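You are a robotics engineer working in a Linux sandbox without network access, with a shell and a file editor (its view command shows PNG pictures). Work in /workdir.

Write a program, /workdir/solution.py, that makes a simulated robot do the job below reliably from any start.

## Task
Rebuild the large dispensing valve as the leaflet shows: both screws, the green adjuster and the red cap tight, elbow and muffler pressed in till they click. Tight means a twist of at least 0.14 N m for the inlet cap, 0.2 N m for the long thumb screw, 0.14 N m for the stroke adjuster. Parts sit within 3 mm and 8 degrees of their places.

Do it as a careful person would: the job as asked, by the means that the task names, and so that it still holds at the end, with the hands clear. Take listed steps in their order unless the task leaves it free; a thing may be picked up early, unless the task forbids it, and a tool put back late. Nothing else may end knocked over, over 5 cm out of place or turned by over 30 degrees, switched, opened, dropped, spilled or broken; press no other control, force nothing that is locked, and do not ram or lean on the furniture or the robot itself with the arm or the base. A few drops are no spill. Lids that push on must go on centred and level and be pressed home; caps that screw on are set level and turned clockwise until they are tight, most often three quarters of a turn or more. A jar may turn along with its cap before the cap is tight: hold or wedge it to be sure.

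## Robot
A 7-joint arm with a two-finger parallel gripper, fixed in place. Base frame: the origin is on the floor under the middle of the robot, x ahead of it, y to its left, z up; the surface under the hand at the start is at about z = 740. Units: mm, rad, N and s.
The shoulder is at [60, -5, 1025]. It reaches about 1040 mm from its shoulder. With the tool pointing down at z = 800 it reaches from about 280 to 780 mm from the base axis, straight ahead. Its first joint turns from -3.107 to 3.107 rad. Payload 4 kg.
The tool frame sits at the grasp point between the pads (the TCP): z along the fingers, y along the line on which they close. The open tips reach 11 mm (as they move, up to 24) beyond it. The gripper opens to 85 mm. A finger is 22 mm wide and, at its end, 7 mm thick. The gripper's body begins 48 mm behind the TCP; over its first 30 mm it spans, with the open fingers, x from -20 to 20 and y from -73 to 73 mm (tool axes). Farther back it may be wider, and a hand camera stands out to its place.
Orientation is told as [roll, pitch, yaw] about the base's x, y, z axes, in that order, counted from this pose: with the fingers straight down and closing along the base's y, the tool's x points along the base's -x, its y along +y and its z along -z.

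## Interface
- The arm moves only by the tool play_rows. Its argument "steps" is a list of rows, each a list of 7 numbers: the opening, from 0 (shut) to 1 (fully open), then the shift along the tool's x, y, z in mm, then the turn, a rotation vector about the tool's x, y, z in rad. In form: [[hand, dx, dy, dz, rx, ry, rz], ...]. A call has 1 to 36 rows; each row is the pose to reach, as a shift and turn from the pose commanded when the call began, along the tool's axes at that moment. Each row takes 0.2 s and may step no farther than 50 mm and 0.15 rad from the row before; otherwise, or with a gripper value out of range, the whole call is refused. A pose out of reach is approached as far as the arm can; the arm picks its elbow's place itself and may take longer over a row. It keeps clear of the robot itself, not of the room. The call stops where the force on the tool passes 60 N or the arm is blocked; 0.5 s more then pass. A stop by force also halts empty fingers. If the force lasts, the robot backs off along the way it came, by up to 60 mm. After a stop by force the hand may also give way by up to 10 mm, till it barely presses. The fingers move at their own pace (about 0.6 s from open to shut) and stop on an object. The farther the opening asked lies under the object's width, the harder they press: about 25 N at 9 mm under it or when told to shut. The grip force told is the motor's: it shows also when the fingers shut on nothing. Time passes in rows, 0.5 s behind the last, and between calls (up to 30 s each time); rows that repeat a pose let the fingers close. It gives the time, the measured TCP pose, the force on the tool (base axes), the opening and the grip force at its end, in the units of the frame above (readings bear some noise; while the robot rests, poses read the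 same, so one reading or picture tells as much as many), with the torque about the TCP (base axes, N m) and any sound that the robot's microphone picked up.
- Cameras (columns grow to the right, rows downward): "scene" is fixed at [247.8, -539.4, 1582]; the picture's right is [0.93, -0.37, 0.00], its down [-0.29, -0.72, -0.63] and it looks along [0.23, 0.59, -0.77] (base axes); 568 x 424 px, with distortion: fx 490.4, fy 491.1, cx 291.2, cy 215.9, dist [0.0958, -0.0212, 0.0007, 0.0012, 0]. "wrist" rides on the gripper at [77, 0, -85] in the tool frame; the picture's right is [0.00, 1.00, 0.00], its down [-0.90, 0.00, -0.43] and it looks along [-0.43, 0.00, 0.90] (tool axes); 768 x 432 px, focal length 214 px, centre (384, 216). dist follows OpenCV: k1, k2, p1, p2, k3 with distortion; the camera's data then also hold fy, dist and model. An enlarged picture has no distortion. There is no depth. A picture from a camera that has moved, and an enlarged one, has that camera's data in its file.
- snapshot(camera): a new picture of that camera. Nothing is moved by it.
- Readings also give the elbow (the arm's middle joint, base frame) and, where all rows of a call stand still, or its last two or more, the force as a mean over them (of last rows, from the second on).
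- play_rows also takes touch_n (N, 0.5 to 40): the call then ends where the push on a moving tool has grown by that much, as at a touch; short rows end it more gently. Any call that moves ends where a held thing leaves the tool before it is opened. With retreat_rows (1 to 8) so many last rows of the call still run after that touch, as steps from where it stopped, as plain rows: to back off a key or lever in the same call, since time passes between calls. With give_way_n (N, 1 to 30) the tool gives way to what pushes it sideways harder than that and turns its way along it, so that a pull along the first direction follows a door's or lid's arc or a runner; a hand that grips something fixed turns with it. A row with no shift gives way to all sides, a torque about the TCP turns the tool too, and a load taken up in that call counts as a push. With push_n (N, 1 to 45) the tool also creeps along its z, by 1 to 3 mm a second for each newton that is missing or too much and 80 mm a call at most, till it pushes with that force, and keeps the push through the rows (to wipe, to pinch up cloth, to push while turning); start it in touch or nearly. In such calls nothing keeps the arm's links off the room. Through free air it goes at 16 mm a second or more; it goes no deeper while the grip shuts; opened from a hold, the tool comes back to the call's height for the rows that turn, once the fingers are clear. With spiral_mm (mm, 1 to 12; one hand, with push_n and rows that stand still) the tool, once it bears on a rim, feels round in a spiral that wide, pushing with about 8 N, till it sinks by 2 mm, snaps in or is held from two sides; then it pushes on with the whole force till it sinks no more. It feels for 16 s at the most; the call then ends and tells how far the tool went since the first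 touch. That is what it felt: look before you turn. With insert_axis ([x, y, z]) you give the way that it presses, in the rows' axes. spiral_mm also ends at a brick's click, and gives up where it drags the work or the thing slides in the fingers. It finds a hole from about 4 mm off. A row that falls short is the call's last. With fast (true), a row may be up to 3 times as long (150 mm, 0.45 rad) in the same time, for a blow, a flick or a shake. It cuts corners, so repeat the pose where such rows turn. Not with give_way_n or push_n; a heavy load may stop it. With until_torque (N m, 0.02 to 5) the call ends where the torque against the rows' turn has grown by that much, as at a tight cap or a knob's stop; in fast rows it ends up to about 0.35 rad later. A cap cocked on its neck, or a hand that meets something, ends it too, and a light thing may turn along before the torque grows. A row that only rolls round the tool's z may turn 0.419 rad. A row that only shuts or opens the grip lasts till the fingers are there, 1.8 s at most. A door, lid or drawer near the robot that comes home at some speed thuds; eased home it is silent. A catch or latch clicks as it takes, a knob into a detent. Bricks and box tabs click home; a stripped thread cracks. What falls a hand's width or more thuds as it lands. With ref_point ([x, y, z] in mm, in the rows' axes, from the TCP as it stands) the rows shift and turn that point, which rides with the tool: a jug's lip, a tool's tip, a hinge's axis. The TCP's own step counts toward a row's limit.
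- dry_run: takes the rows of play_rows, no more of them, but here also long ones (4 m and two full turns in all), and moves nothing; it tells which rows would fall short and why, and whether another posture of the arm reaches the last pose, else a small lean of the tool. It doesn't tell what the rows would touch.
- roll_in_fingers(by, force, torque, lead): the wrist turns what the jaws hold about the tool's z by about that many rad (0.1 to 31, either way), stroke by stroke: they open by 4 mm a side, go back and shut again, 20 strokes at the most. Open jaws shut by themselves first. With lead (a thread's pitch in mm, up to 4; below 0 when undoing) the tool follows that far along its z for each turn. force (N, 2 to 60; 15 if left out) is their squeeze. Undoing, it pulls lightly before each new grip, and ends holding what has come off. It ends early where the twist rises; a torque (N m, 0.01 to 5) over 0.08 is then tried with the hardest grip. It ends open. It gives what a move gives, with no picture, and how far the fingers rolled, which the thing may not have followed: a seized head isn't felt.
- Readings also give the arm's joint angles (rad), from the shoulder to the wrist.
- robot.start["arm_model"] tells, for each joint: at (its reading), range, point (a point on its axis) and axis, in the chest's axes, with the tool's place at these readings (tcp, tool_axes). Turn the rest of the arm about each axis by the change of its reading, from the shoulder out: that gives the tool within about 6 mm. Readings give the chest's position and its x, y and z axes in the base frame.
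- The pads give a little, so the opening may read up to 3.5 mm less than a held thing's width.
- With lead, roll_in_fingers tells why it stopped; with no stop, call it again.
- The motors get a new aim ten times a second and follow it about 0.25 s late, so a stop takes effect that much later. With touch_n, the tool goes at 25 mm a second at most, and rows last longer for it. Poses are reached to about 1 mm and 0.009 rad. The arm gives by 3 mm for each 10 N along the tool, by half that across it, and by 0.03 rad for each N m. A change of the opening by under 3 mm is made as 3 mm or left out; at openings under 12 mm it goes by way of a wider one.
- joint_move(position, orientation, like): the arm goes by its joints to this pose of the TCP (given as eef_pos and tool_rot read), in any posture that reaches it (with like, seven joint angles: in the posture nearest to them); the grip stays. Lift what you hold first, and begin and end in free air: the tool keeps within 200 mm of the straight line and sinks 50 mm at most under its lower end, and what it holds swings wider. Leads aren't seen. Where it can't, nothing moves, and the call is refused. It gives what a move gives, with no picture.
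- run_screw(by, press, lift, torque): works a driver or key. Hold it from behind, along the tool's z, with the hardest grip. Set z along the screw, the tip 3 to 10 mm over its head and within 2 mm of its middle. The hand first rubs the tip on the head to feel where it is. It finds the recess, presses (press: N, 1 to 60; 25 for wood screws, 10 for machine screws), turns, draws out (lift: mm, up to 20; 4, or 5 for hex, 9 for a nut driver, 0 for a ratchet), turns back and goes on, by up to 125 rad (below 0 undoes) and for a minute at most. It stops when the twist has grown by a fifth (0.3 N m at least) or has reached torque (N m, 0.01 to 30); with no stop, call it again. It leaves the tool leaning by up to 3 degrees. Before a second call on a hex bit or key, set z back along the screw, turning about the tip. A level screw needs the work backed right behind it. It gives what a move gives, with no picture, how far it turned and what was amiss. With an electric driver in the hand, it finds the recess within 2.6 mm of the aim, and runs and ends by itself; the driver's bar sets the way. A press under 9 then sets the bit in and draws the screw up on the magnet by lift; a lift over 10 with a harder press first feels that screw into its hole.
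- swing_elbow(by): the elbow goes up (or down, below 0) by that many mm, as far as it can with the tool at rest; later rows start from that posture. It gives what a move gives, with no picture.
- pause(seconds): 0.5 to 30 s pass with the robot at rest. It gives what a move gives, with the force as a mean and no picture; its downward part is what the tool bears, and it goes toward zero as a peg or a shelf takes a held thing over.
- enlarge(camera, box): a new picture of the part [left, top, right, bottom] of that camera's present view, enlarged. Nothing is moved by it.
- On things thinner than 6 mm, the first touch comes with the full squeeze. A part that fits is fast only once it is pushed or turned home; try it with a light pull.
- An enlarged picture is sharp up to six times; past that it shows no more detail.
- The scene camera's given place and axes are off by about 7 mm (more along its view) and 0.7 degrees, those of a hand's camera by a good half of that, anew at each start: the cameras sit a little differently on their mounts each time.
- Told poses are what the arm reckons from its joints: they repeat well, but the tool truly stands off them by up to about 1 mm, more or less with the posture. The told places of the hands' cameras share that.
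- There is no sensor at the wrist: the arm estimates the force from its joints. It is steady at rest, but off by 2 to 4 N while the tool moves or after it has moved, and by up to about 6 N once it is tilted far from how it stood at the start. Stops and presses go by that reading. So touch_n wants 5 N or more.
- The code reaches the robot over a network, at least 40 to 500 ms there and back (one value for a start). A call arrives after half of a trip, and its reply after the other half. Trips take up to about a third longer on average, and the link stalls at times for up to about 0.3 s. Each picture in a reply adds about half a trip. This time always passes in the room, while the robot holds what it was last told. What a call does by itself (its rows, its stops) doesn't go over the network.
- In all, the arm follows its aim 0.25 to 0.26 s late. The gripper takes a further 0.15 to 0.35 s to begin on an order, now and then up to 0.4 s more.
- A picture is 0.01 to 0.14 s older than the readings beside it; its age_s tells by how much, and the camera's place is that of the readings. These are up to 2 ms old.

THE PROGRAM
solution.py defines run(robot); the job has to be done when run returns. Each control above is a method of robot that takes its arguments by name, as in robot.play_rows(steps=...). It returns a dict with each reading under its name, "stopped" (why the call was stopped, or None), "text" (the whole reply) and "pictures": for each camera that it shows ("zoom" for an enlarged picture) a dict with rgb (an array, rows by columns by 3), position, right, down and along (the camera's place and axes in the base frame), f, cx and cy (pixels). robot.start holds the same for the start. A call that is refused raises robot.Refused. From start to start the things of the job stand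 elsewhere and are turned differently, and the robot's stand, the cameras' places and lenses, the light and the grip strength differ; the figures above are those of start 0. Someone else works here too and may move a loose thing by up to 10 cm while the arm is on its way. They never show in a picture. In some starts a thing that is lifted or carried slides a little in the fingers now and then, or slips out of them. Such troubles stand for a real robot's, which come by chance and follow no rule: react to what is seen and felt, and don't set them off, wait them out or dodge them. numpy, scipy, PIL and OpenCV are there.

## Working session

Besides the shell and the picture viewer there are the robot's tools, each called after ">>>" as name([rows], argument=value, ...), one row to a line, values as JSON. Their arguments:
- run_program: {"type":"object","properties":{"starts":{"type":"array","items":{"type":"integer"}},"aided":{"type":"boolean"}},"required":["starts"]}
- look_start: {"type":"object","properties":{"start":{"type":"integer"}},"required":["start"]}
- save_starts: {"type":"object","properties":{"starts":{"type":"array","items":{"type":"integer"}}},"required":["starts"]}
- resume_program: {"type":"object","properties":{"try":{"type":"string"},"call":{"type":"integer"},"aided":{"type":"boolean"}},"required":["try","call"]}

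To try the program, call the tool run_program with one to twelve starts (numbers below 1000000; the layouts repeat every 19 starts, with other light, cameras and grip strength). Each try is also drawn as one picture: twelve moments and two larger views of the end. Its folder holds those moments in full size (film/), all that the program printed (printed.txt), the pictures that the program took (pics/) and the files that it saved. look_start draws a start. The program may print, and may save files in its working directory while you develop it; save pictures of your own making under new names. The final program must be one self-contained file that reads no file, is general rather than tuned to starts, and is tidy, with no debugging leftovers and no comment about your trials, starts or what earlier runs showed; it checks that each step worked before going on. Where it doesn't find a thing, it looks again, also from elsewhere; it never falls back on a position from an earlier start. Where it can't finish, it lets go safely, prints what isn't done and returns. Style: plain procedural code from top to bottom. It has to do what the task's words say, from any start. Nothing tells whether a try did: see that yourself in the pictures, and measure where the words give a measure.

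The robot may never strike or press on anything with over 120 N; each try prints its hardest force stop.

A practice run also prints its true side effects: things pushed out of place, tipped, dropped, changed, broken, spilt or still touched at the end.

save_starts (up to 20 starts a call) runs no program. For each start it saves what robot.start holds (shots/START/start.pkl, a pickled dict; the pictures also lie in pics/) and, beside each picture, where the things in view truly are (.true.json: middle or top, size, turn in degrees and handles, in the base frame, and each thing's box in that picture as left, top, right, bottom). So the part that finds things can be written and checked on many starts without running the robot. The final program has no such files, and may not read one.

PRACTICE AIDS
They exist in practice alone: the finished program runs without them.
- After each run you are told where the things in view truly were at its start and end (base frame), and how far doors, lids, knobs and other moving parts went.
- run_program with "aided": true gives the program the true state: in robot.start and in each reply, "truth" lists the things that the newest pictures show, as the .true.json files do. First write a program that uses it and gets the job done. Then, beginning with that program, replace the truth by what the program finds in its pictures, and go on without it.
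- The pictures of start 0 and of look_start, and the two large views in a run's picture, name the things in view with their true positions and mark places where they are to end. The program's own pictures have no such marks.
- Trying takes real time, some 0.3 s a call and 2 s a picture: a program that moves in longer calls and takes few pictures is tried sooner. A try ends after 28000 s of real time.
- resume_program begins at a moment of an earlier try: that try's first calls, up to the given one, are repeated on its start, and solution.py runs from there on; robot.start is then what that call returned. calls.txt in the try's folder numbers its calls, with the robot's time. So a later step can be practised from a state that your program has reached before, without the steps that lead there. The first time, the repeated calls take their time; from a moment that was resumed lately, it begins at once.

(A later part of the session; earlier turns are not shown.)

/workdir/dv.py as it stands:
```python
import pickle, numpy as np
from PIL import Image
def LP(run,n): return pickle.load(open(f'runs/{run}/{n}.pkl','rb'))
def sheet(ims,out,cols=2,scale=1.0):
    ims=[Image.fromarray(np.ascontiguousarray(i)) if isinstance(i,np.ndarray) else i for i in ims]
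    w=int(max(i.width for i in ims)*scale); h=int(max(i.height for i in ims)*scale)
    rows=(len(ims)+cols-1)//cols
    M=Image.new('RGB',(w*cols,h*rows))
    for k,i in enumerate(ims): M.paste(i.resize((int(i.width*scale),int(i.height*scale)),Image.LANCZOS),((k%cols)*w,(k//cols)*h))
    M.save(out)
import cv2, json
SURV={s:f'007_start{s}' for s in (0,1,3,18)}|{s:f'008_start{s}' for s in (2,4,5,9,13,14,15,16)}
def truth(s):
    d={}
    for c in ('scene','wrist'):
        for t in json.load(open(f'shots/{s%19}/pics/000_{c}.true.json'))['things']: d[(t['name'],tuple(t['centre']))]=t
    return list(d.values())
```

```bash
cd /workdir && cat src/i_handle.py src/j_job.py
```

```text
# ---------------------------------------------------------------- picking up and setting down

def still_held():
    """Whether the fingers still hold their load."""
    if state.held and not -min(4.5, 0.7 * state.hold.squeeze) < state.reply["gripper_width"] - state.hold.width < 3:
        note("LOST", state.held, state.reply["gripper_width"], state.reply["stopped"], state.reply.get("heard"))
        state.held, state.strayed_to = None, tool_now()[:3, 3]
        set_opening(state.reply["gripper_width"] + 10)
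    return state.held is not None


def descend(tool, snug):
    """Lowers the open fingers round a thing; where they fit snugly they feel for it to both sides."""
    for offset in (0, 0.9, -0.9, 1.8, -1.8) if snug else (0,):
        goal = tool @ pose_of(offset * Y)
        if offset:
            glide(raised(state.aim, 5))
            glide(raised(goal, state.aim[2, 3] - goal[2, 3]))
        if glide(goal, 2.5 if snug else 5, touch_n=8 if snug else 12) or tool_now()[2, 3] < goal[2, 3] + 2:
            return True
        note("STOPPED on the way down", state.reply["stopped"], tool_now()[:3, 3] - goal[:3, 3], force_now())
    return False


def way_out(thing):
    """The level shift that takes a held thing from under any clutter before it is lifted."""
    others = around(obstacles(state.held), thing.pose[:3, 3])

    def room_above(shift):
        return min(room_round(thing.model.solids, pose_of(shift + rise * UP) @ thing.pose, state.clutter) for rise in (15, 30))

    def room_along(shift):
        return min(min(room_round(thing.model.solids, step @ thing.pose, others),
                       hand_room(step @ state.aim, state.hold.width, others))
                   for step in (pose_of(share * shift) for share in (0.3, 0.6, 1)))

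    if room_above(0 * UP) > 8:
        return 0 * UP
    return max([0 * UP, *circle(35, 0, 12)[0]], key=lambda shift: room_above(shift) + 4 * min(room_along(shift), 6))


def pick(name, grasp):
    """Looks at a thing from over it, takes it and lifts it; tells whether it is in the hand."""
    thing, hold = state.things[name], grasp.hold
    state.opening = grasp.opening
    depth = hull_of(thing)[:, 2].max() - tips_height(grasp.tool, hold.width)
    hover = within_reach(raised(grasp.tool, depth + 35))
    if not travel(hover) or not refit(look(hull_of(thing), 18), thing):
        return False
    yaws, (_, turn) = closing_yaws(thing, hold), apart(thing.pose, grasp.tool @ grasp.grip)
    if turn > 1 or np.linalg.norm(apply(thing.pose, hold.point) - apply(grasp.tool @ grasp.grip, hold.point)) > 15 or not len(yaws):
        return False
    tool = grasp_at(thing, hold, min(yaws, key=lambda yaw: abs(wrap(yaw - yaw_of(grasp.tool)))), tilt_of(grasp.tool))
    play(straight(state.aim, raised(tool, depth + 10), 15))
    if not descend(tool, grasp.opening - hold.width < 5):
        glide(hover)
        return False
    set_opening(hold.width - hold.squeeze)
    note("closed", name, state.reply["gripper_width"] - hold.width, "off", tool_now()[:3, 3] - tool[:3, 3], force_now())
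    state.held, state.hold, state.grip = name, hold, squared(np.linalg.inv(tool_now()) @ thing.pose, hold)
    if 3 <= state.reply["gripper_width"] - hold.width < 14:
        # A thing that leans only turns square to the pads once it hangs free.
        play(straight(state.aim, raised(tool, 14), 4) + [raised(tool, 14)] * 3)
        note("SQUARED", state.reply["gripper_width"] - hold.width)
        if state.reply["gripper_width"] - hold.width >= 3:
            glide(tool, 4, touch_n=10)
    if state.reply["gripper_width"] < hold.width - 0.5 * hold.squeeze - 1:
        state.doubted.append((thing.kind, middle_of(thing)))
    if not still_held():
        glide(hover)
        return False
    shift = way_out(thing)
    if shift.any():
        note("WAY OUT", name, shift)
        glide(pose_of(shift + 2 * UP) @ state.aim, 5, touch_n=12)
    glide(raised(state.aim, 55 if thing.kind == "screw" else 30), 15)
    note("lifted", force_now())
    return still_held()


def let_go(pose):
    """Opens the fingers and lifts them off a thing that is left at a pose."""
    thing = state.things[state.held]
    thing.pose, state.held = pose, None
    set_opening(state.hold.width + 8)
    glide(raised(state.aim, max(10.0, hull_of(thing)[:, 2].max() + 15 - tips_height(state.aim, 0))), 15)


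def fit_in_hand(view, model, taken, point, swings):
    """A held thing's pose in a picture, after a shift and one of some swings about the point that the pads hold.

    One picture shows a shift across its rays only; a large one is taken for a slide up or down the pads.
    """
    closing = view.tool[:3, 1]
    across = unit(np.cross(closing, point - view.pose[:3, 3]))
    frame = pose_of(point, np.c_[np.cross(closing, across), closing, across])
    poses = [moved_by(taken, np.array([0, 0, 0, 0, swing, 0]), frame) for swing in swings]
    pose = search(view, model, poses, 7, view.covers, np.array([across, 0.12 * closing]))[0]
    shift = (apply(pose, unapply(taken, point)) - point) @ across
    if abs(shift) > 1.2 and abs(across[2]) > 0.4:
        frame = pose_of(point, np.c_[np.cross(closing, UP), closing, UP])
        pose = pose_of(shift * (UP / across[2] - across)) @ pose
    spread = (0.03, 0.3, 3, 0.004, 0.05 if len(swings) > 1 else 0.001, 0.004)
    return refine([view], model, pose, spread, frame, (5, 4, 3, 2), view.covers)[0]


def measure_grip(view):
    """Fits the held thing to a picture, as it was taken or, where that fits clearly better, swung in the fingers."""
    thing, taken = state.things[state.held], view.tool @ state.grip
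    point = apply(taken, state.hold.point)
    poses = [fit_in_hand(view, thing.model, taken, point, swings) for swings in ([0.0], np.linspace(-0.3, 0.3, 13))]
    fits = [likeness(view, thing.model, pose, view.covers)[0] for pose in poses]
    swung = thing.kind in SWINGING and fits[1] > 1.35 * fits[0]
    change = lambda pose: np.r_[apply(pose, state.hold.point) - point, Rotation.from_matrix(view.tool[:3, :3].T @ pose[:3, :3] @ taken[:3, :3].T @ view.tool[:3, :3]).as_rotvec()[1]]
    note("grip", thing.kind, np.array(fits), change(poses[0]), change(poses[1]), "SLID" * bool(swung))
    true_note(view, thing, poses[int(swung)])
    state.grip = np.linalg.inv(view.tool) @ poses[int(swung)]


def peck_for_hole(goal):
    """Feels for the hole under a long thing, whose foot may have swung; tells whether it sank or was held in."""
    stop, held_in = raised(goal, state.aim[2, 3] - goal[2, 3]), 0
    beyond = max(-8.0, goal[2, 3] - stop[2, 3])
    for forward, sideways in ((3, 0), (-3, 0), (0, 2), (0, -2), (6.5, 0), (-6.5, 0), (10, 0), (-10, 0)):
        aside = pose_of(forward * np.cross(stop[:3, 1], UP) + sideways * stop[:3, 1]) @ stop
        glide(raised(state.aim, stop[2, 3] + 4 - state.aim[2, 3]))
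        glide(raised(aside, 4), 3, touch_n=10)
        glide(raised(aside, beyond), 1.5, touch_n=7)
        note("PECK", forward, sideways, tool_now()[:3, 3] - stop[:3, 3], force_now())
        if not still_held():
            return False
        held_in += np.linalg.norm((tool_now() - aside)[:2, 3]) > 1.8
        if held_in == 2 or tool_now()[2, 3] < stop[2, 3] + 0.6 * beyond:
            glide(raised(stop, beyond), 1.5, touch_n=15)
            glide(goal, 2.5, touch_n=10)
            return still_held()
    return False


def lower(goal, slack=0.0):
    """Lowers the held thing into a hole till the hand is at a pose, or within the slack; tells whether it went in."""

    def short():
        return tool_now()[2, 3] - goal[2, 3] - slack

    glide(goal, 2.5, touch_n=10)
    note("lowered", state.held, "short", short(), "off", tool_now()[:2, 3] - goal[:2, 3], force_now(), state.reply.get("heard"))
    if not still_held():
        return False
    if state.hold.point[2] > 32:
        return short() < 4 or peck_for_hole(goal)
    if short() > 2:
        rows = [[state.opening / FULLY_OPEN, 0, 0, 0, 0, 0, 0]] * 3
        order("play_rows", steps=rows, push_n=10, spiral_mm=4, insert_axis=(-state.aim[2, :3]).tolist())
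        note("SPIRAL", state.reply["stopped"], "short", short(), "off", tool_now()[:2, 3] - goal[:2, 3], force_now())
    return still_held() and short() < 3.5


def set_down(release, goal):
    """Sets the held thing down, on the table or in a rack, in a pose from which it settles at a goal.

    Tells whether it stayed in the hand till there.
    """
    racked = is_racked(kind_of(state.held), goal)
    travel(raised(release @ np.linalg.inv(state.grip), 55 if racked else 20))
    if still_held():
        low = release_pose(state.hold, state.grip, raised(release, -0.5), TABLE - 1)
        if racked:
            lower(low)
        else:
            glide(low, 2.5, touch_n=6)
        note("set down", tool_now()[:3, 3] - low[:3, 3], force_now())
    if not still_held():
        return False
    let_go(goal)
    return True


def insert(plan):
    """Carries the held thing over its socket, aims by a picture of both and lowers it; tells whether it went in."""
    thing, place = state.things[state.held], plan.place
    host = state.things[place.host]

    def over(host_pose):
        return raised(host_pose @ plan.spot, place.rise) @ np.linalg.inv(state.grip)

    for _ in range(2):
        arrived = travel(over(host.pose))
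        if not still_held() or not arrived:
            return False
        mouth = apply(host.pose, [place.pose[0, 3], 0, place.mouth])
        view = look(np.vstack([apply(tool_now() @ state.grip, thing.model.hull), mouth + CORNERS * [20, 20, 0]]), 12)
        measure_grip(view)
        covers = covers_round(view, host) + [(thing.model, view.tool @ state.grip)]
        if host.kind.endswith("rack"):
            host.pose = fit_resting(view, host, 5, 0.01, covers)
        host_pose, match = refine([view], host.model, host.pose, (0.5, 0.5, 0.05, 0.001, 0.001, 0.002), covers=covers)
        shot(view, "insert " + state.held, (thing.model, view.tool @ state.grip), (host.model, host_pose))
        low = release_pose(state.hold, state.grip, host_pose @ plan.spot, host_pose[2, 3] + place.mouth)
        slack = max(0.0, (host_pose @ plan.spot @ np.linalg.inv(state.grip))[2, 3] + place.slack - low[2, 3])
        glide(over(host_pose), 5)
        glide(raised(state.aim, 4 - HOVER), 5)
        note("host", match, host_pose[:3, 3] - host.pose[:3, 3], "aim error", tool_now()[:3, 3] - state.aim[:3, 3])
        if lower(low, slack):
            return True
        if not state.held:
            return False
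        glide(raised(state.aim, over(host_pose)[2, 3] - state.aim[2, 3]), 8)
    return False


# ---------------------------------------------------------------- the job

def height_in_place(name):
    """How far above its expected pose a part is seen in the valve; None where it isn't seen from any side."""
    thing, place = state.things[name], SOCKETS[name]
    host, hull = state.things[place.host], hull_of(thing)
    mouth = apply(host.pose, [place.pose[0, 3], 0, place.mouth])
    sunk = hull[:, 2].max() < mouth[2] + 5
    points = np.vstack([hull[hull[:, 2] > min(mouth[2], hull[:, 2].max() - 1)], mouth + CORNERS * [25, 25, 0]])
    heights = []
    for yaw in (PI / 2, PI, 3 * PI / 2):
        view = look_from(points, yaw, 0.3 if sunk else 0.6, 200, 10)
        host_pose = refine([view], host.model, host.pose, (0.5, 0.5, 0.05, 1e-4, 1e-4, 0.002),
                           covers=covers_round(view, host))[0]
        covers, expected = covers_round(view, thing), host_pose @ np.linalg.inv(host.pose) @ thing.pose
        pose = search(view, thing.model, [raised(expected, rise) for rise in np.arange(-2, 13, 2)], 0.7, covers)[0]
        pose = refine([view], thing.model, pose, (0.3, 0.3, 2, 1e-4, 1e-4, 0.02), covers=covers)[0]
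        edges, colours = likeness(view, thing.model, pose, covers)
        shot(view, "check " + name, (thing.model, pose), (host.model, host_pose))
        note("check", name, "e", edges, "c", colours, "off", pose[:3, 3] - expected[:3, 3], wrap(heading(pose[:3, 0]) - heading(expected[:3, 0])))
        if edges * math.sqrt(colours) > 0.2:
            heights.append(pose[2, 3] - expected[2, 3])
            if heights[-1] < SEATED:
                break
    return min(heights, default=None)


def press(name, force):
    """Presses on a part's top with the shut fingertips, which go at most 14 mm into its socket."""
    thing, place = state.things[name], SOCKETS[name]
    top = max(hull_of(thing)[:, 2].max(), state.things[place.host].pose[2, 3] + place.mouth)
    tool = tool_pose(np.r_[thing.pose[:2, 3], top + tip_reach(0)], PI / 2)
    state.opening = 0.0
    if travel(raised(tool, 30)):
        if glide(raised(tool, 5), 2.5, touch_n=force):
            glide(raised(tool, -14), 1.2, touch_n=force)
        note("press", name, tool_now()[:3, 3] - tool[:3, 3], force_now(), state.reply["stopped"], state.reply.get("heard"))
        glide(raised(tool, 30))


def twist_reached(asked):
    """The torque at which the last roll ended: the one asked for, or the one at which the fingers slipped."""
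    reason = state.reply["stopped"] or ""
    told = re.search(r"([0-9.]+) N m", reason)
    return float(told[1]) if told else asked if "torque" in reason else 0.0


def tighten(name):
    """Takes a standing part from above and turns it in; tells whether it has twice borne more than its torque."""
    thing, place = state.things[name], SOCKETS[name]
    hold, asked = HOLDS[thing.kind][0], 1.5 * place.torque
    tool = grasp_at(thing, hold, 3 * PI / 2, 0.0)
    state.opening = hold.width + 12
    if not travel(raised(tool, 35)) or not glide(tool, 5, touch_n=12):
        return False
    to_go, proofs = 2 * PI * place.slack / place.lead, 0
    for _ in range(7):
        order("roll_in_fingers", by=31, force=40 if proofs or to_go < -PI else 15, torque=asked, lead=place.lead)
        note("roll", name, state.reply["stopped"], state.reply.get("fingers rolled"), state.reply.get("strokes"), state.aim[:3, 3] - tool[:3, 3], state.reply.get("heard"))
        to_go -= state.reply["fingers rolled"]
        proofs += twist_reached(asked) > 1.1 * place.torque
        if proofs == 2 or "nothing" in (state.reply["stopped"] or ""):
            break
    glide(raised(state.aim, 35))
    return proofs == 2


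def move_aside(name):
    """Moves a loose part to a roomy spot from which it can go on; tells whether it got there."""
    plan = plan_rest(name, obstacles(name), 100)
    if plan: note("ASIDE", name, plan.grasp.hold.width, yaw_of(plan.grasp.tool), tilt_of(plan.grasp.tool), plan.grasp.opening, plan.low[:3, 3])
    if plan is None:
        return False
    if pick(name, plan.grasp) and set_down(plan.release, plan.goal):
        return True
    look_for(name)
    return False


def push_clear(name):
    """Pushes a hemmed-in part towards the open with the shut fingertips; tells whether there was a way to."""
    plan = plan_push(name)
    if plan is None:
        return False
    over, behind, after = plan
    state.opening = 0.0
    state.failed.append(behind)
    if travel(over) and glide(behind, 5, touch_n=10):
        glide(after, 5, touch_n=12)
    note("PUSH", name, after[:3, 3] - behind[:3, 3], yaw_of(behind), tilt_of(behind), tool_now()[:3, 3] - behind[:3, 3], state.reply["stopped"])
    state.strayed_to = middle_of(state.things[name]) + tool_now()[:3, 3] - behind[:3, 3]
    glide(pose_of(over[:3, 3] - behind[:3, 3]) @ state.aim, 5, touch_n=12)
    return True


def neighbours(name):
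    """The loose parts close to a part, the nearest first."""
    near = spatial.cKDTree(hull_of(state.things[name]))
    gaps = {other: near.query(hull_of(thing)[::5])[0].min() for other, thing in state.things.items()
            if other in SOCKETS and other != name and other not in state.done}
    return sorted((other for other in gaps if gaps[other] < 70), key=gaps.get)


def make_room(name):
    """Moves a neighbour of a hemmed-in part where that helps, or else the part; tells whether there was a way to."""
    near = neighbours(name)
    if near and plan_for(name, obstacles(name, *near)) and any(move_aside(other) for other in near):
        return True
    return push_clear(name)


def bring(name):
    """Takes a part into its socket, by way of another resting place where the hand needs one.

    Tells whether it was felt to go in; if not, it has slipped from the fingers right over the socket.
    """
    place, lost = SOCKETS[name], name not in state.things
    seated = raised(home_of(name), place.slack)
    for _ in range(16):
        if lost and not look_for(name):
            raise Unfinished(f"the {name} can't be found")
        thing, plan = state.things[name], plan_for(name, obstacles(name)) or plan_close(name)
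        if plan is None:
            note("NO PLAN", name)
            if not make_room(name):
                state.doubted.append((thing.kind, middle_of(thing)))
            lost = True
            continue
        note("plan", name, "pick", plan.grasp.hold.width, yaw_of(plan.grasp.tool), tilt_of(plan.grasp.tool), plan.grasp.opening, "put", plan.place and plan.place.host, plan.low[:3, 3], yaw_of(plan.low), tilt_of(plan.low))
        lost, state.clicked = not pick(name, plan.grasp), False
        if lost:
            state.failed.append(plan.grasp.tool)
        elif plan.place is None:
            lost = not set_down(plan.release, plan.goal)
        elif insert(plan):
            let_go(seated if plan.place is place else state.things[plan.place.host].pose @ plan.spot)
            if plan.place is place:
                return True
        elif state.held:
            state.failed.append(plan.low)
            lost = not set_down(thing.pose, thing.pose)
        elif plan.place is place and np.linalg.norm((state.strayed_to - plan.low[:3, 3])[:2]) < 12:
            thing.pose = seated
            return False
        else:
            lost = True
    raise Unfinished(f"the {name} can't be got into its place")


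def put_in(name):
    """Brings a part into its socket, anew if it has fallen out; gives the height by which it is seen to stand proud."""
    state.failed = []
    for _ in range(3):
        felt = bring(name)
        thing = state.things[name]
        # The seat lies too deep to show, but the lantern ring only goes home over a seat that is home.
        height = height_in_place(name) if name != "seat" else 0.0 if felt else None
        if name == "buffer ring" and height is None:
            press(name, 12)
            height = height_in_place(name)
        if height is not None:
            return height
        state.doubted.append((thing.kind, middle_of(thing)))
        if not look_for(name):
            if not felt and name != "seat":
                break
            print(f"The {name} doesn't show in its place, but it was let down there and lies nowhere else.")
            state.things[name] = thing
            return 0.0
    raise Unfinished(f"the {name} doesn't stay in its place")


def stands_proud(name):
    return (height_in_place(name) or 0.0) > SEATED


def install(name):
    """Puts a part in, makes it fast where it has a thread or a catch, and checks that it sits in its place."""
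    place = SOCKETS[name]
    if put_in(name) > SEATED:
        press(name, 12)
        if stands_proud(name):
            raise Unfinished(f"the {name} doesn't sit in its place")
    if FAST and place.lead: state.done.append(name); return
    if place.lead:
        if not (tighten(name) or tighten(name)):
            raise Unfinished(f"the {name} doesn't get tight")
    elif place.slack:
        for force in (24, 32, 40):
            if not state.clicked:
                press(name, force)
        if not state.clicked:
            raise Unfinished(f"the {name} doesn't click home")
    if place.slack:
        state.things[name].pose = raised(state.things[name].pose, -place.slack)
        if stands_proud(name):
            raise Unfinished(f"the {name} hasn't gone all the way in")
    state.done.append(name)


def begin(robot):
    picture = robot.start["pictures"]["wrist"]
    state.robot, state.reply = robot, robot.start
    state.aim, state.opening = tool_now(), FULLY_OPEN
    state.camera = state.mount = np.linalg.inv(state.aim) @ told_camera(picture)
    state.focal, state.frame = picture["f"], np.array(picture["rgb"].shape[1::-1], float)
    state.things, state.clutter, state.done, state.failed, state.doubted = {}, np.zeros((0, 3)), [], [], []
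    state.table_top = np.zeros((0, 2))
    state.held = state.hold = state.grip = state.strayed_to = None
    state.clicked = False
    unwind()


def withdraw():
    """Puts back whatever is still in the hand, and takes the hand up and away from the work."""
    if state.held:
        set_down(state.things[state.held].pose, state.things[state.held].pose)
    travel(HOME)


def run(robot):
    begin(robot) if RESUME is None else resume(robot)
    try:
        for shift in (0, 1, -1):
            if "valve" not in state.things:
                take_stock(shift)
        if "valve" not in state.things:
            raise Unfinished("the valve can't be found")
        hemmed_in = [name for name in SOCKETS if name in state.things and name not in state.done and not plan_for(name, foreseen(name))]
        note("hemmed in", hemmed_in)
        for name in SOCKETS:
            checkpoint()
            if name in state.done: continue
            if name == STOP: break
            hemmed_in = [other for other in hemmed_in if other != name and other in state.things and not move_aside(other)]
            install(name)
    except (Unfinished, robot.Refused) as reason:
        print(f"Stopped: {reason}. Not done: {', '.join(name for name in SOCKETS if name not in state.done)}.")
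    withdraw()
    summary()
```

```bash
cd /workdir && cat src/z_dev.py; cat mk.sh; grep -n "second screw\|screw in rack\|NO PLAN\|PUSH\|stock\|found again\|on table\|refit screw\|LOST" runs/032_start151/log.txt | cut -c1-260
```

```text
# ---- dev only
import pickle, os, time, json
NM = {'carbide seat':'seat','lantern ring':'lantern ring','stem packing':'packing','isolator plate':'plate','air cylinder':'cylinder','buffer ring':'buffer ring','closing spring':'spring','spring cup':'cup','cylinder cover':'cover','inlet strainer':'strainer','needle piston':'piston','inlet cap':'cap','long thumb screw':'screw','stroke adjuster':'adjuster','air elbow':'elbow','exhaust muffler':'muffler'}
def _fmt(a):
    if isinstance(a, np.ndarray):
        if a.shape == (4, 4):
            return '<%s %s>' % (np.round(a[:3, 3], 2).tolist(), np.round(Rotation.from_matrix(a[:3, :3]).as_rotvec(), 4).tolist())
        return str(np.round(a, 3 if np.abs(a).max(initial=0) < 0.2 else 2).tolist())
    if isinstance(a, (float, np.floating)): return '%.2f' % a
    return str(a)
_log = []
def note(*args):
    line = ' '.join(['[%4.0f]' % state.reply['time_s'], *map(_fmt, args)])
    if any(w in line for w in ('REFUSED', 'LOST', 'SLID', 'SPIRAL', 'STOPPED', 'found again', 'travel cut', 'stock', 'PUSH', 'NO PLAN', 'SKIP')) and 'found again' not in line: _log.append(line[:150])
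    with open('log.txt', 'a') as f: f.write(line + '\n')
def summary():
    print('\n'.join(_log[:12])); print('done', len(state.done))
def resume(robot):
    state.robot, state.reply = robot, robot.start
    restore(RESUME)
FAST, STOP, RESUME = False, None, None
_shots = [0]
def shot(view, name, *placed):
    im = view.rgb.copy()
    for (model, pose), col in zip(placed, [(255, 0, 255), (0, 255, 0), (0, 255, 255), (255, 128, 0)] * 9):
        px = seen_edges(view, model, pose, getattr(view, 'covers', ()))[1]
        for u, v in px: cv2.circle(im, (int(round(u * 16)), int(round(v * 16))), 14, col, -1, cv2.LINE_AA, 4)
    _shots[0] += 1
    tag = 'o%03d_%s' % (_shots[0], name.replace(' ', '_'))
    cv2.imwrite(tag + '.jpg', im[..., ::-1])
    pickle.dump(dict(rgb=view.rgb, pose=view.pose, f=view.f, centre=view.centre, tool=tool_now(), width=state.reply['gripper_width'],
                     placed=[p for _, p in placed], truth=state.reply.get('truth'), things={k: (t.kind, t.pose) for k, t in state.things.items()}, held=state.held, grip=state.grip, wood=getattr(state, 'wood', None)), open(tag + '.pkl', 'wb'))
def checkpoint():
    d = {k: v for k, v in vars(state).items() if k not in ('robot', 'reply', 'things')}
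    d['things'] = {k: {a: b for a, b in vars(t).items() if a != 'model'} for k, t in state.things.items()}
    pickle.dump(d, open('ck_%05d.pkl' % round(state.reply['time_s']), 'wb'))
    note('checkpoint', len(state.done))
def restore(path):
    d = pickle.load(open(path, 'rb'))
    vars(state).update(d)
    state.things = {k: SimpleNamespace(model=MODELS[t['kind']], **t) for k, t in d['things'].items()}
def peek(name):
    t = state.things[name]
    view = look(apply(t.pose, t.model.hull), 25)
    shot(view, 'peek ' + name, (t.model, t.pose))
def seed_from_truth():
    for name, (kind, pose) in pickle.load(open('/workdir/seeds.pkl', 'rb'))[SEED].items():
        state.things[name] = SimpleNamespace(kind=kind, model=MODELS[kind], pose=pose)
SEED = 0
def dump(view, tag):
    pickle.dump(dict(rgb=view.rgb, pose=view.pose, f=view.f, centre=view.centre, tool=view.covers[0][1], width=state.reply['gripper_width'], placed=[]), open('o_' + tag + '.pkl', 'wb'))
def true_note(view, thing, pose):
    mid = apply(pose, (thing.model.hull.min(0) + thing.model.hull.max(0)) / 2)
    near = [t for t in view.truth or [] if NM.get(t['name']) == thing.kind and np.linalg.norm(t['centre'] - mid) < 40]
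    for t in near: note('   truth', thing.kind, np.array(t['centre']) - mid, 'tilt', t['tilt'], 'yaw', t['yaw'])

# ---- drop harness (practice only): lets each part go once, somewhere on its way, to exercise the recovery
STRESS, DRAGS = False, {'cap': ['elbow'], 'seat': ['muffler'], 'plate': ['piston']}
_dropped, _travel, _take_stock, _install = [], travel, take_stock, install
def _truth_of(name):
    r = state.robot.snapshot(camera='scene')
    return [t for t in r.get('truth') or [] if NM.get(t['name']) == kind_of(name)]
def travel(goal):
    import sys
    if not (STRESS and state.held and state.held not in _dropped and sys._getframe(1).f_code.co_name == 'insert'): return _travel(goal)
    name = state.held; _dropped.append(name)
    rng = np.random.default_rng(int(abs(state.aim[0, 3]) * 1000))
    if name in ('plate', 'cylinder', 'cover') and rng.random() < 0.5: return _travel(goal)
    poses = route(goal)
    k = int(rng.uniform(0.45, 0.97) * (len(poses) - 2))
    if k > 16 and not play(poses[:k - 16]): return False
    part = (poses + [goal] * 4)[max(0, k - 16):k + 4]
    steps = np.linalg.inv(state.aim) @ np.array(part)
    hand = np.full(len(steps), state.opening); hand[-4:] = min(state.hold.width + 14, FULLY_OPEN)
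    order('play_rows', steps=np.c_[hand / FULLY_OPEN, steps[:, :3, 3], Rotation.from_matrix(steps[:, :3, :3]).as_rotvec()].tolist())
    state.opening = hand[-1]; reply = state.reply; order('pause', seconds=2)
    note('DROP', name, 'at', tool_now()[:3, 3] - state.things['valve'].pose[:3, 3] * [1, 1, 0], [(np.round(np.array(t['centre']) - state.things['valve'].pose[:3, 3] * [1, 1, 0]).tolist(), t['tilt']) for t in _truth_of(name)])
    return False
def take_stock(shift):
    if STRESS and 'valve' in state.things and shift == -1: raise Unfinished('one survey is enough')
    return _take_stock(shift)
def install(name):
    if not STRESS: return _install(name)
    try:
        for other in DRAGS.get(name, ()):
            before = _truth_of(other); push_clear(other); after = _truth_of(other)
            note('PUSH truth', other, [(t['centre'], t['tilt'], t['yaw']) for t in before + after]); look_for(other)
        _install(name)
    except Unfinished as why:
        if state.held: set_down(*[state.things[state.held].pose] * 2)
        ts = [t for t in _truth_of(name) if not (kind_of(name) == 'screw' and t['tilt'] < 8)]
        note('SKIP', name, why, [(t['centre'], t['tilt'], t['yaw']) for t in ts])
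        for t in [t for t in ts if t['centre'][2] > 700][:1]:
            for yaw in (PI / 2, PI, 3 * PI / 2):
                shot(look_from(np.array(t['centre']) + CORNERS * [40, 40, 20], yaw, 0.45, 250, 20), 'skip ' + name)
        if name in ('plate', 'cylinder', 'cover'): raise
        state.things[name] = new_thing(kind_of(name), home_of(name)); state.done.append(name)
#!/bin/bash
cd /workdir && cat src/[a-j]_*.py src/z_dev.py $@ > solution.py && python3 -c "import solution"
4:[ 130] screw in rack 0.41 [1.04, 62.2, 4.0]
5:[ 130] screw in rack 0.15 [9.5, 1.13, 4.0]
6:[ 130] screw in rack 0.12 [4.69, -49.24, 4.0]
7:[ 130] stock {'tall rack': 0.25, 'second screw': 0.15} missing []
122:[ 620] refit screw [0.42] moved [-1.37, -0.69, 0.0] up 1.00
135:[ 887] plan second screw pick 24.80 -3.46 0.20 48.80 put cover [617.89, -101.88, 933.62] 1.57 0.20
136:[ 893] refit screw [0.104] moved [11.1, 3.07, 0.0] up 1.00
137:[ 895] on table screw []
138:[ 901] on table screw []
139:[ 910] on table screw [([702.0, -240.0, 750.0], 0.18), ([696.0, -326.0, 750.0], 0.15), ([696.0, -259.0, 750.0], 0.14), ([696.0, -271.0, 750.0], 0.12)]
140:[ 917] refit screw [0.26, 0.11, 0.21] moved [-8.51, -7.6, 0.0] up 0.09
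141:[ 917] found again second screw <[692.64, -331.36, 742.85] [-1.1239, 1.1556, 1.2286]> 0.18
142:[ 917] NO PLAN second screw
143:[ 954] PUSH second screw [0.0, 45.0, 0.0] 1.57 0.00 [0.05, 0.04, 18.8] stopped in row 12: the force on the tool changed by as much as was asked; the commanded pose now lies on the row's line, as far along as the tool got
144:[ 960] refit screw [0.26, 0.1, 0.21, 0.13] moved [1.46, 1.88, 0.0] up 0.09
145:[ 960] found again second screw <[694.11, -329.47, 742.85] [-1.1261, 1.1542, 1.2311]> 0.18
146:[ 960] NO PLAN second screw
147:[ 999] PUSH second screw [0.0, 45.0, 0.0] -3.14 0.00 [0.04, 44.85, 0.58] None
148:[1005] on table screw []
149:[1011] on table screw [([652.0, -136.0, 750.0], 0.18)]
150:[1017] refit screw [0.17, 0.177, 0.175, 0.149] moved [95.33, 91.73, -0.0] up 0.09
151:[1017] found again second screw <[663.04, -38.88, 742.85] [1.1366, 1.1477, -1.2425]> 0.18
152:[1017] NO PLAN second screw
153:[1049] on table screw [([841.0, 8.0, 750.0], np.float64(0.22)), ([665.0, -111.0, 750.0], 0.21)]
154:[1053] refit screw [0.18, 0.175, 0.146, 0.14] moved [3.54, -8.45, 0.0] up 0.09
155:[1053] found again second screw <[850.84, 84.0, 742.85] [1.234, 1.083, -1.349]> 0.22
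156:[1053] NO PLAN second screw
157:[1086] on table screw []
158:[1091] on table screw [([837.0, -103.0, 750.0], 0.26)]
159:[1097] refit screw [0.2, 0.2, 0.16, 0.16] moved [2.13, 11.6, 0.0] up 0.09
160:[1097] found again second screw <[844.99, -7.01, 742.85] [1.2299, 1.0858, -1.3445]> 0.26
161:[1097] NO PLAN second screw
162:[1129] on table screw []
163:[1135] on table screw []
164:[1144] on table screw []
166:[1247] screw in rack 0.16 [0.91, 58.08, 4.0]
167:[1247] screw in rack 0.14 [-0.03, 5.58, 4.0]
168:[1247] screw in rack 0.19 [-9.41, -59.93, 4.0]
169:[1247] stock {'tall rack': 0.25, 'second screw': 0.16} missing []
170:[1258] refit screw [0.031] moved [-3.19, -0.08, 0.0] up 1.00
171:[1258] on table screw []
172:[1321] screw in rack 0.13 [8.44, 54.43, 4.0]
173:[1321] screw in rack 0.11 [8.51, 2.91, 4.0]
174:[1321] screw in rack 0.21 [-0.04, -61.96, 4.0]
175:[1321] stock {'tall rack': 0.25, 'second screw': 0.21} missing []
176:[1333] refit screw [0.48] moved [0.61, -0.02, 0.0] up 1.00
177:[1333] found again second screw <[720.03, -362.71, 744.0] [-0.0, 0.0, -1.5699]> 0.21
178:[1333] plan second screw pick 24.80 -3.77 0.20 48.80 put cover [617.89, -101.88, 933.62] 1.57 0.20
179:[1335] refit screw [0.39] moved [-0.49, 0.02, 0.0] up 1.00
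180:[1341] closed second screw 0.00 off [0.37, 0.18, 0.15] [2.4, -0.4, 1.2]
184:[1360] lowered second screw short -0.37 off [0.2, 1.26] [1.8, 1.5, 1.9] None
185:[1365] check second screw e 0.36 c 0.85 off [0.27, 0.55, 0.13] -0.00
186:[1441] roll second screw None 17.45 6 [0.91, 0.38, -3.48] None
187:[1501] roll second screw None 12.57 5 [-0.59, 0.88, -4.38] None
188:[1555] roll second screw the twist at the wrist rose to the torque asked for 8.22 5 [0.01, 0.38, -5.28] None
189:[1609] roll second screw the twist at the wrist rose to the torque asked for 5.46 7 [0.31, 0.38, -3.98] None
190:[1613] check second screw e 0.39 c 0.89 off [0.3, 0.0, 1.98] -0.00
250:[1954] LOST muffler 8.10 stopped in row 6: the held thing left the tool; the commanded pose is now the measured one None
251:[1959] on table muffler [([761.0, 240.0, 749.0], 0.58)]
253:[1963] found again muffler <[738.18, 233.48, 748.85] [-0.2198, 1.5596, 0.2198]> 0.58
```

```bash
cd /workdir && grep -n "elbow\|adjuster\|LOST\|stock\|PECK" runs/032_start136/log.txt | cut -c1-260; ls runs/032_start151 | head -30
```

```text
7:[ 121] stock {'piston': 0.24} missing []
108:elbow: [253.0, -282.8, 1270.1]
113:[ 547] LOST piston 3.80 stopped in row 5: the held thing left the tool; the commanded pose is now the measured one None
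187:[1198] plan adjuster pick 28.20 -2.71 -0.35 52.20 put cover [468.59, -5.65, 946.32] -4.71 0.98
188:[1206] refit adjuster [0.5] moved [0.93, 0.92, -0.0] up 0.24
189:[1212] closed adjuster -0.60 off [0.51, -0.58, -0.07] [-1.8, -2.6, 1.7]
191:[1220] grip adjuster [0.36, 0.49] [-0.49, 0.52, -0.15, -0.0] [0.05, 0.3, -0.08, 0.19] SLID
193:[1226] lowered adjuster short 7.69 off [-0.56, 0.08] [-2.2, -0.5, 3.1] None
194:[1230] PECK 3 0 [0.54, 3.28, 0.5] [-0.1, -0.7, 2.6]
195:[1234] PECK -3 0 [-0.86, -3.42, -4.0] [-0.9, 1.0, 2.2]
196:[1238] PECK 0 2 [-0.66, 0.28, 0.5] [-0.4, 1.0, 2.6]
197:[1243] PECK 0 -2 [1.94, -0.42, 0.4] [-1.0, 0.9, 2.3]
198:[1247] PECK 6.50 0 [0.24, 6.68, 0.8] [-0.8, -0.1, 1.7]
199:[1252] PECK -6.50 0 [-0.46, -4.02, -3.6] [-1.4, 1.9, 2.5]
200:[1258] PECK 10 0 [-0.46, 7.68, -4.0] [-0.9, -0.4, 2.5]
201:[1267] check adjuster e 0.08 c 0.15 off [0.46, 0.21, 10.07] 0.00
202:[1272] check adjuster e 0.04 c 0.14 off [-0.73, 0.01, 0.08] 0.00
203:[1277] check adjuster e 0.14 c 0.16 off [0.25, 0.73, 11.97] -0.00
204:[1283] on table adjuster []
205:[1287] on table adjuster []
206:[1296] on table adjuster []
207:[1318] perched adjuster [([-5.0, 107.0, -53.0], np.float64(0.24), np.float64(0.04)), ([-17.0, 61.0, 13.0], np.float64(0.22), np.float64(0.03)), ([-29.0, -40.0, -53.0], np.float64(0.24), np.float64(0.03)), ([36.0, 87.0, -53.0], np.float64(0.24), np.float64(
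211:[1400] stock {'piston': 0.19, 'adjuster': 0.17} missing []
212:[1412] refit adjuster [0.115, 0.195, 0.064, 0.08, 0.043, 0.034, 0.196, 0.189] moved [2.4, -15.7, 0.0] up 0.24
213:[1412] found again adjuster <[700.53, -43.78, 744.66] [1.7692, 0.2863, -2.266]> 0.17
214:[1412] plan adjuster pick 28.20 -2.82 0.50 52.20 put cover [468.59, -33.6, 948.42] 1.57 -0.83
215:[1419] refit adjuster [0.161, 0.122, 0.052, 0.052, 0.047, 0.032, 0.153, 0.146] moved [1.22, -2.02, 0.0] up 0.24
216:[1425] on table adjuster []
217:[1430] on table adjuster [([653.0, -61.0, 753.0], 0.14)]
218:[1436] refit adjuster [0.2, 0.16, 0.095, 0.05, 0.065, 0.155, 0.167] moved [1.23, 5.87, 0.0] up 0.24
219:[1436] found again adjuster <[624.56, -67.13, 744.66] [-0.1851, 1.3166, 0.237]> 0.14
220:[1436] plan adjuster pick 14.10 -2.86 0.20 38.10 put None [433.05, -284.69, 768.18] -3.79 0.20
221:[1445] refit adjuster [0.173, 0.161, 0.101, 0.049, 0.048, 0.138, 0.119] moved [0.45, 0.14, 0.0] up 0.24
222:[1454] closed adjuster -11.00 off [-0.65, 0.35, -0.18] [-0.1, -0.7, 2.0]
223:[1454] LOST adjuster 3.10 None None
224:[1459] on table adjuster []
225:[1464] on table adjuster [([679.0, -44.0, 753.0], 0.17)]
226:[1470] refit adjuster [0.145, 0.166, 0.068, 0.076, 0.07, 0.047, 0.166, 0.179] moved [1.89, -9.54, 14.46] up -0.10
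227:[1470] found again adjuster <[708.58, -36.25, 759.12] [2.1786, 0.4864, -2.0046]> 0.17
228:[1470] plan adjuster pick 28.20 -2.82 0.35 38.20 put None [426.38, -279.6, 773.56] -3.79 0.00
229:[1478] refit adjuster [0.26, 0.16, 0.11, 0.09, 0.05, 0.05, 0.2, 0.38] moved [-2.22, -3.31, 16.85] up -0.46
230:[1486] closed adjuster -0.60 off [0.35, 0.22, 0.79] [-1.3, 0.0, 1.4]
231:[1486] WAY OUT adjuster [-32.89, 11.97, 0.0]
234:[1499] plan adjuster pick 28.20 -3.79 0.00 52.20 put None [437.71, -272.97, 773.45] -4.58 0.00
235:[1504] refit adjuster [0.37, 0.28, 0.14, 0.1, 0.04, 0.06, 0.3] moved [1.58, -1.49, 0.0] up 0.24
236:[1512] closed adjuster -0.60 off [0.34, -0.07, 0.05] [-0.9, -0.6, 1.5]
239:[1522] plan adjuster pick 28.20 -4.58 0.35 52.20 put cover [468.59, -35.27, 946.32] 1.57 -0.98
240:[1524] refit adjuster [0.52] moved [1.36, -0.64, -0.0] up 0.24
241:[1531] closed adjuster -0.60 off [-0.41, 0.12, 0.23] [-0.8, 0.7, 1.3]
243:[1537] grip adjuster [0.36, 0.46] [0.32, 0.06, -0.6, -0.0] [0.02, -0.03, 0.33, -0.14] 
245:[1543] lowered adjuster short 5.65 off [-0.33, -0.28] [-2.6, -1.7, 1.2] None
246:[1547] PECK 3 0 [0.47, 3.02, 0.3] [-1.3, -1.7, 2.3]
247:[1552] PECK -3 0 [-0.13, -3.78, -4.7] [-1.9, -1.3, 1.1]
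248:[1556] PECK 0 2 [-1.93, 0.12, 0.2] [-1.9, -1.6, 0.6]
249:[1561] PECK 0 -2 [2.07, 0.12, 0.2] [-3.2, -1.0, 1.5]
250:[1565] PECK 6.50 0 [-0.23, 6.22, 0.3] [-1.1, -2.6, -0.2]
251:[1571] PECK -6.50 0 [0.17, -4.78, -4.7] [-2.1, -0.6, 1.4]
252:[1576] PECK 10 0 [0.17, 9.72, -4.8] [-2.2, -1.4, 2.2]
253:[1582] PECK -10 0 [-0.23, -10.58, 0.4] [-1.8, -1.4, 1.1]
254:[1584] grip adjuster [0.37, 0.44] [0.1, 0.1, -1.15, -0.0] [-0.28, -0.05, 0.61, -0.15] 
256:[1590] lowered adjuster short 4.51 off [-0.41, -0.09] [-2.6, -1.5, 0.9] None
257:[1594] PECK 3 0 [0.49, 3.61, 0.5] [-2.4, -1.1, 1.1]
258:[1599] PECK -3 0 [-0.01, -4.49, -2.3] [-0.6, -2.5, -2.4]
259:[1603] PECK 0 2 [-1.81, 0.81, 0.3] [-1.8, -1.1, 0.0]
260:[1608] PECK 0 -2 [1.59, -0.09, 0.3] [-2.3, -1.7, 1.5]
261:[1613] PECK 6.50 0 [0.19, 7.71, -4.7] [-1.1, -1.4, 2.1]
262:[1618] PECK -6.50 0 [-0.51, -5.49, -4.1] [-3.2, -0.9, 1.1]
263:[1624] PECK 10 0 [0.09, 9.51, -4.5] [-2.1, -1.6, 1.0]
264:[1629] PECK -10 0 [0.19, -9.89, 0.5] [-1.4, -1.2, 0.2]
266:[1641] plan adjuster pick 28.20 -4.58 0.35 52.20 put cover [458.12, -30.93, 946.32] 0.79 -0.98
267:[1643] refit adjuster [0.52] moved [-0.29, 0.38, -0.0] up 0.24
268:[1648] closed adjuster -0.60 off [0.13, 0.12, 0.33] [-0.4, 0.0, 1.7]
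270:[1655] grip adjuster [0.48, 0.6] [0.13, -0.17, 0.29, 0.0] [-0.04, -0.06, 0.72, -0.11] 
272:[1661] lowered adjuster short 5.90 off [0.37, -0.42] [-2.8, -0.5, 0.0] None
273:[1665] PECK 3 0 [1.67, 2.68, 0.4] [-3.5, 0.1, 0.7]
274:[1670] PECK -3 0 [-1.03, -1.02, -5.1] [-1.8, 1.4, -0.1]
275:[1679] check adjuster e 0.58 c 0.99 off [-0.03, 0.65, -0.11] 0.00
276:[1758] roll adjuster None 17.98 6 [-0.19, -0.04, -1.28] None
277:[1809] roll adjuster the twist at the wrist rose to the torque asked for 6.95 5 [-0.29, 0.16, -0.98] None
278:[1822] roll adjuster the twist at the wrist rose to the torque asked for 0.02 2 [-0.29, 0.16, -0.88] None
279:[1826] check adjuster e 0.62 c 0.99 off [-0.06, 0.43, -0.37] 0.00
281:[1826] plan elbow pick 25.40 -2.00 -0.65 49.40 put cover [474.77, -112.1, 923.07] -1.57 0.92
282:[1834] refit elbow [0.43] moved [0.06, 0.98, 0.0] up -0.00
283:[1840] closed elbow 0.10 off [0.95, 0.37, 1.07] [-0.4, -1.3, 2.2]
285:[1847] grip elbow [0.32, 0.36] [-0.09, -1.48, -0.46, 0.0] [0.02, -2.88, -0.9, -0.2] 
287:[1853] lowered elbow short 1.04 off [0.129, -0.1] [-2.6, -1.7, 4.5] None
288:[1864] check elbow e 0.43 c 0.94 off [0.06, 0.29, -0.04] -0.00
289:[1874] press elbow [0.13, -0.34, -1.62] [-1.5, -0.7, 2.3] stopped in row 17: the force on the tool changed by as much as was asked; the commanded pose now lies on the row's line, as far along as the tool got snap
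290:[1878] check elbow e 0.45 c 0.95 off [-0.066, 0.051, -0.028] 0.00
calls.txt
ck_00130.pkl
ck_00184.pkl
ck_00329.pkl
ck_00353.pkl
ck_00375.pkl
ck_00407.pkl
ck_00432.pkl
ck_00462.pkl
ck_00489.pkl
ck_00527.pkl
ck_00556.pkl
ck_00587.pkl
ck_00615.pkl
ck_00887.pkl
ck_01613.pkl
ck_01824.pkl
ck_01938.pkl
film
film.png
log.txt
o001_cal.jpg
o001_cal.pkl
o002_cal.jpg
o002_cal.pkl
o003_cal.jpg
o003_cal.pkl
o004_cal.jpg
o004_cal.pkl
o005_cal.jpg
```

```bash
cd /workdir && cat ov.py; ls runs/032_start151/*rack*.jpg runs/032_start136/*elbow*.jpg runs/032_start136/*muffler*.jpg runs/032_start136/*adjuster*.jpg; python3 ov.py 032_start151 rack
```

```text
import sys,glob
from dv import *
run=sys.argv[1]; pats=sys.argv[2:]
fs=sorted({f for p in pats for f in glob.glob(f'runs/{run}/o*{p}*.jpg')})
from PIL import ImageDraw
ims=[]
for f in fs[:20]:
    i=Image.open(f).convert('RGB'); ImageDraw.Draw(i).text((4,4),f.split('/')[-1][:-4],fill=(255,255,0),font_size=26,stroke_width=2,stroke_fill=(0,0,0)); ims.append(i)
cols=1 if len(ims)==1 else 2 if len(ims)<=4 else 3 if len(ims)<=12 else 4
sheet(ims,'v/o.png',cols,{1:1.3,2:0.85,3:0.6,4:0.45}[cols])
runs/032_start136/o058_refit_adjuster.jpg
runs/032_start136/o059_insert_adjuster.jpg
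runs/032_start136/o060_check_adjuster.jpg
runs/032_start136/o061_check_adjuster.jpg
runs/032_start136/o062_check_adjuster.jpg
runs/032_start136/o063_look_for_adjuster.jpg
runs/032_start136/o064_look_for_adjuster.jpg
runs/032_start136/o065_look_for_adjuster.jpg
runs/032_start136/o066_valve_adjuster.jpg
runs/032_start136/o067_valve_adjuster.jpg
runs/032_start136/o068_valve_adjuster.jpg
runs/032_start136/o069_valve_adjuster.jpg
runs/032_start136/o071_refit_adjuster.jpg
runs/032_start136/o072_refit_adjuster.jpg
runs/032_start136/o073_look_for_adjuster.jpg
runs/032_start136/o074_look_for_adjuster.jpg
runs/032_start136/o075_refit_adjuster.jpg
runs/032_start136/o076_refit_adjuster.jpg
runs/032_start136/o077_look_for_adjuster.jpg
runs/032_start136/o078_look_for_adjuster.jpg
runs/032_start136/o079_refit_adjuster.jpg
runs/032_start136/o080_refit_adjuster.jpg
runs/032_start136/o081_refit_adjuster.jpg
runs/032_start136/o082_refit_adjuster.jpg
runs/032_start136/o083_insert_adjuster.jpg
runs/032_start136/o084_insert_adjuster.jpg
runs/032_start136/o085_refit_adjuster.jpg
runs/032_start136/o086_insert_adjuster.jpg
runs/032_start136/o087_check_adjuster.jpg
runs/032_start136/o088_check_adjuster.jpg
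runs/032_start136/o089_refit_elbow.jpg
runs/032_start136/o090_insert_elbow.jpg
runs/032_start136/o091_check_elbow.jpg
runs/032_start136/o092_check_elbow.jpg
runs/032_start136/o093_refit_muffler.jpg
runs/032_start136/o094_refit_muffler.jpg
runs/032_start136/o095_insert_muffler.jpg
runs/032_start136/o096_check_muffler.jpg
runs/032_start136/o097_check_muffler.jpg
runs/032_start151/o007_rack.jpg
runs/032_start151/o069_rack.jpg
runs/032_start151/o071_rack.jpg
```

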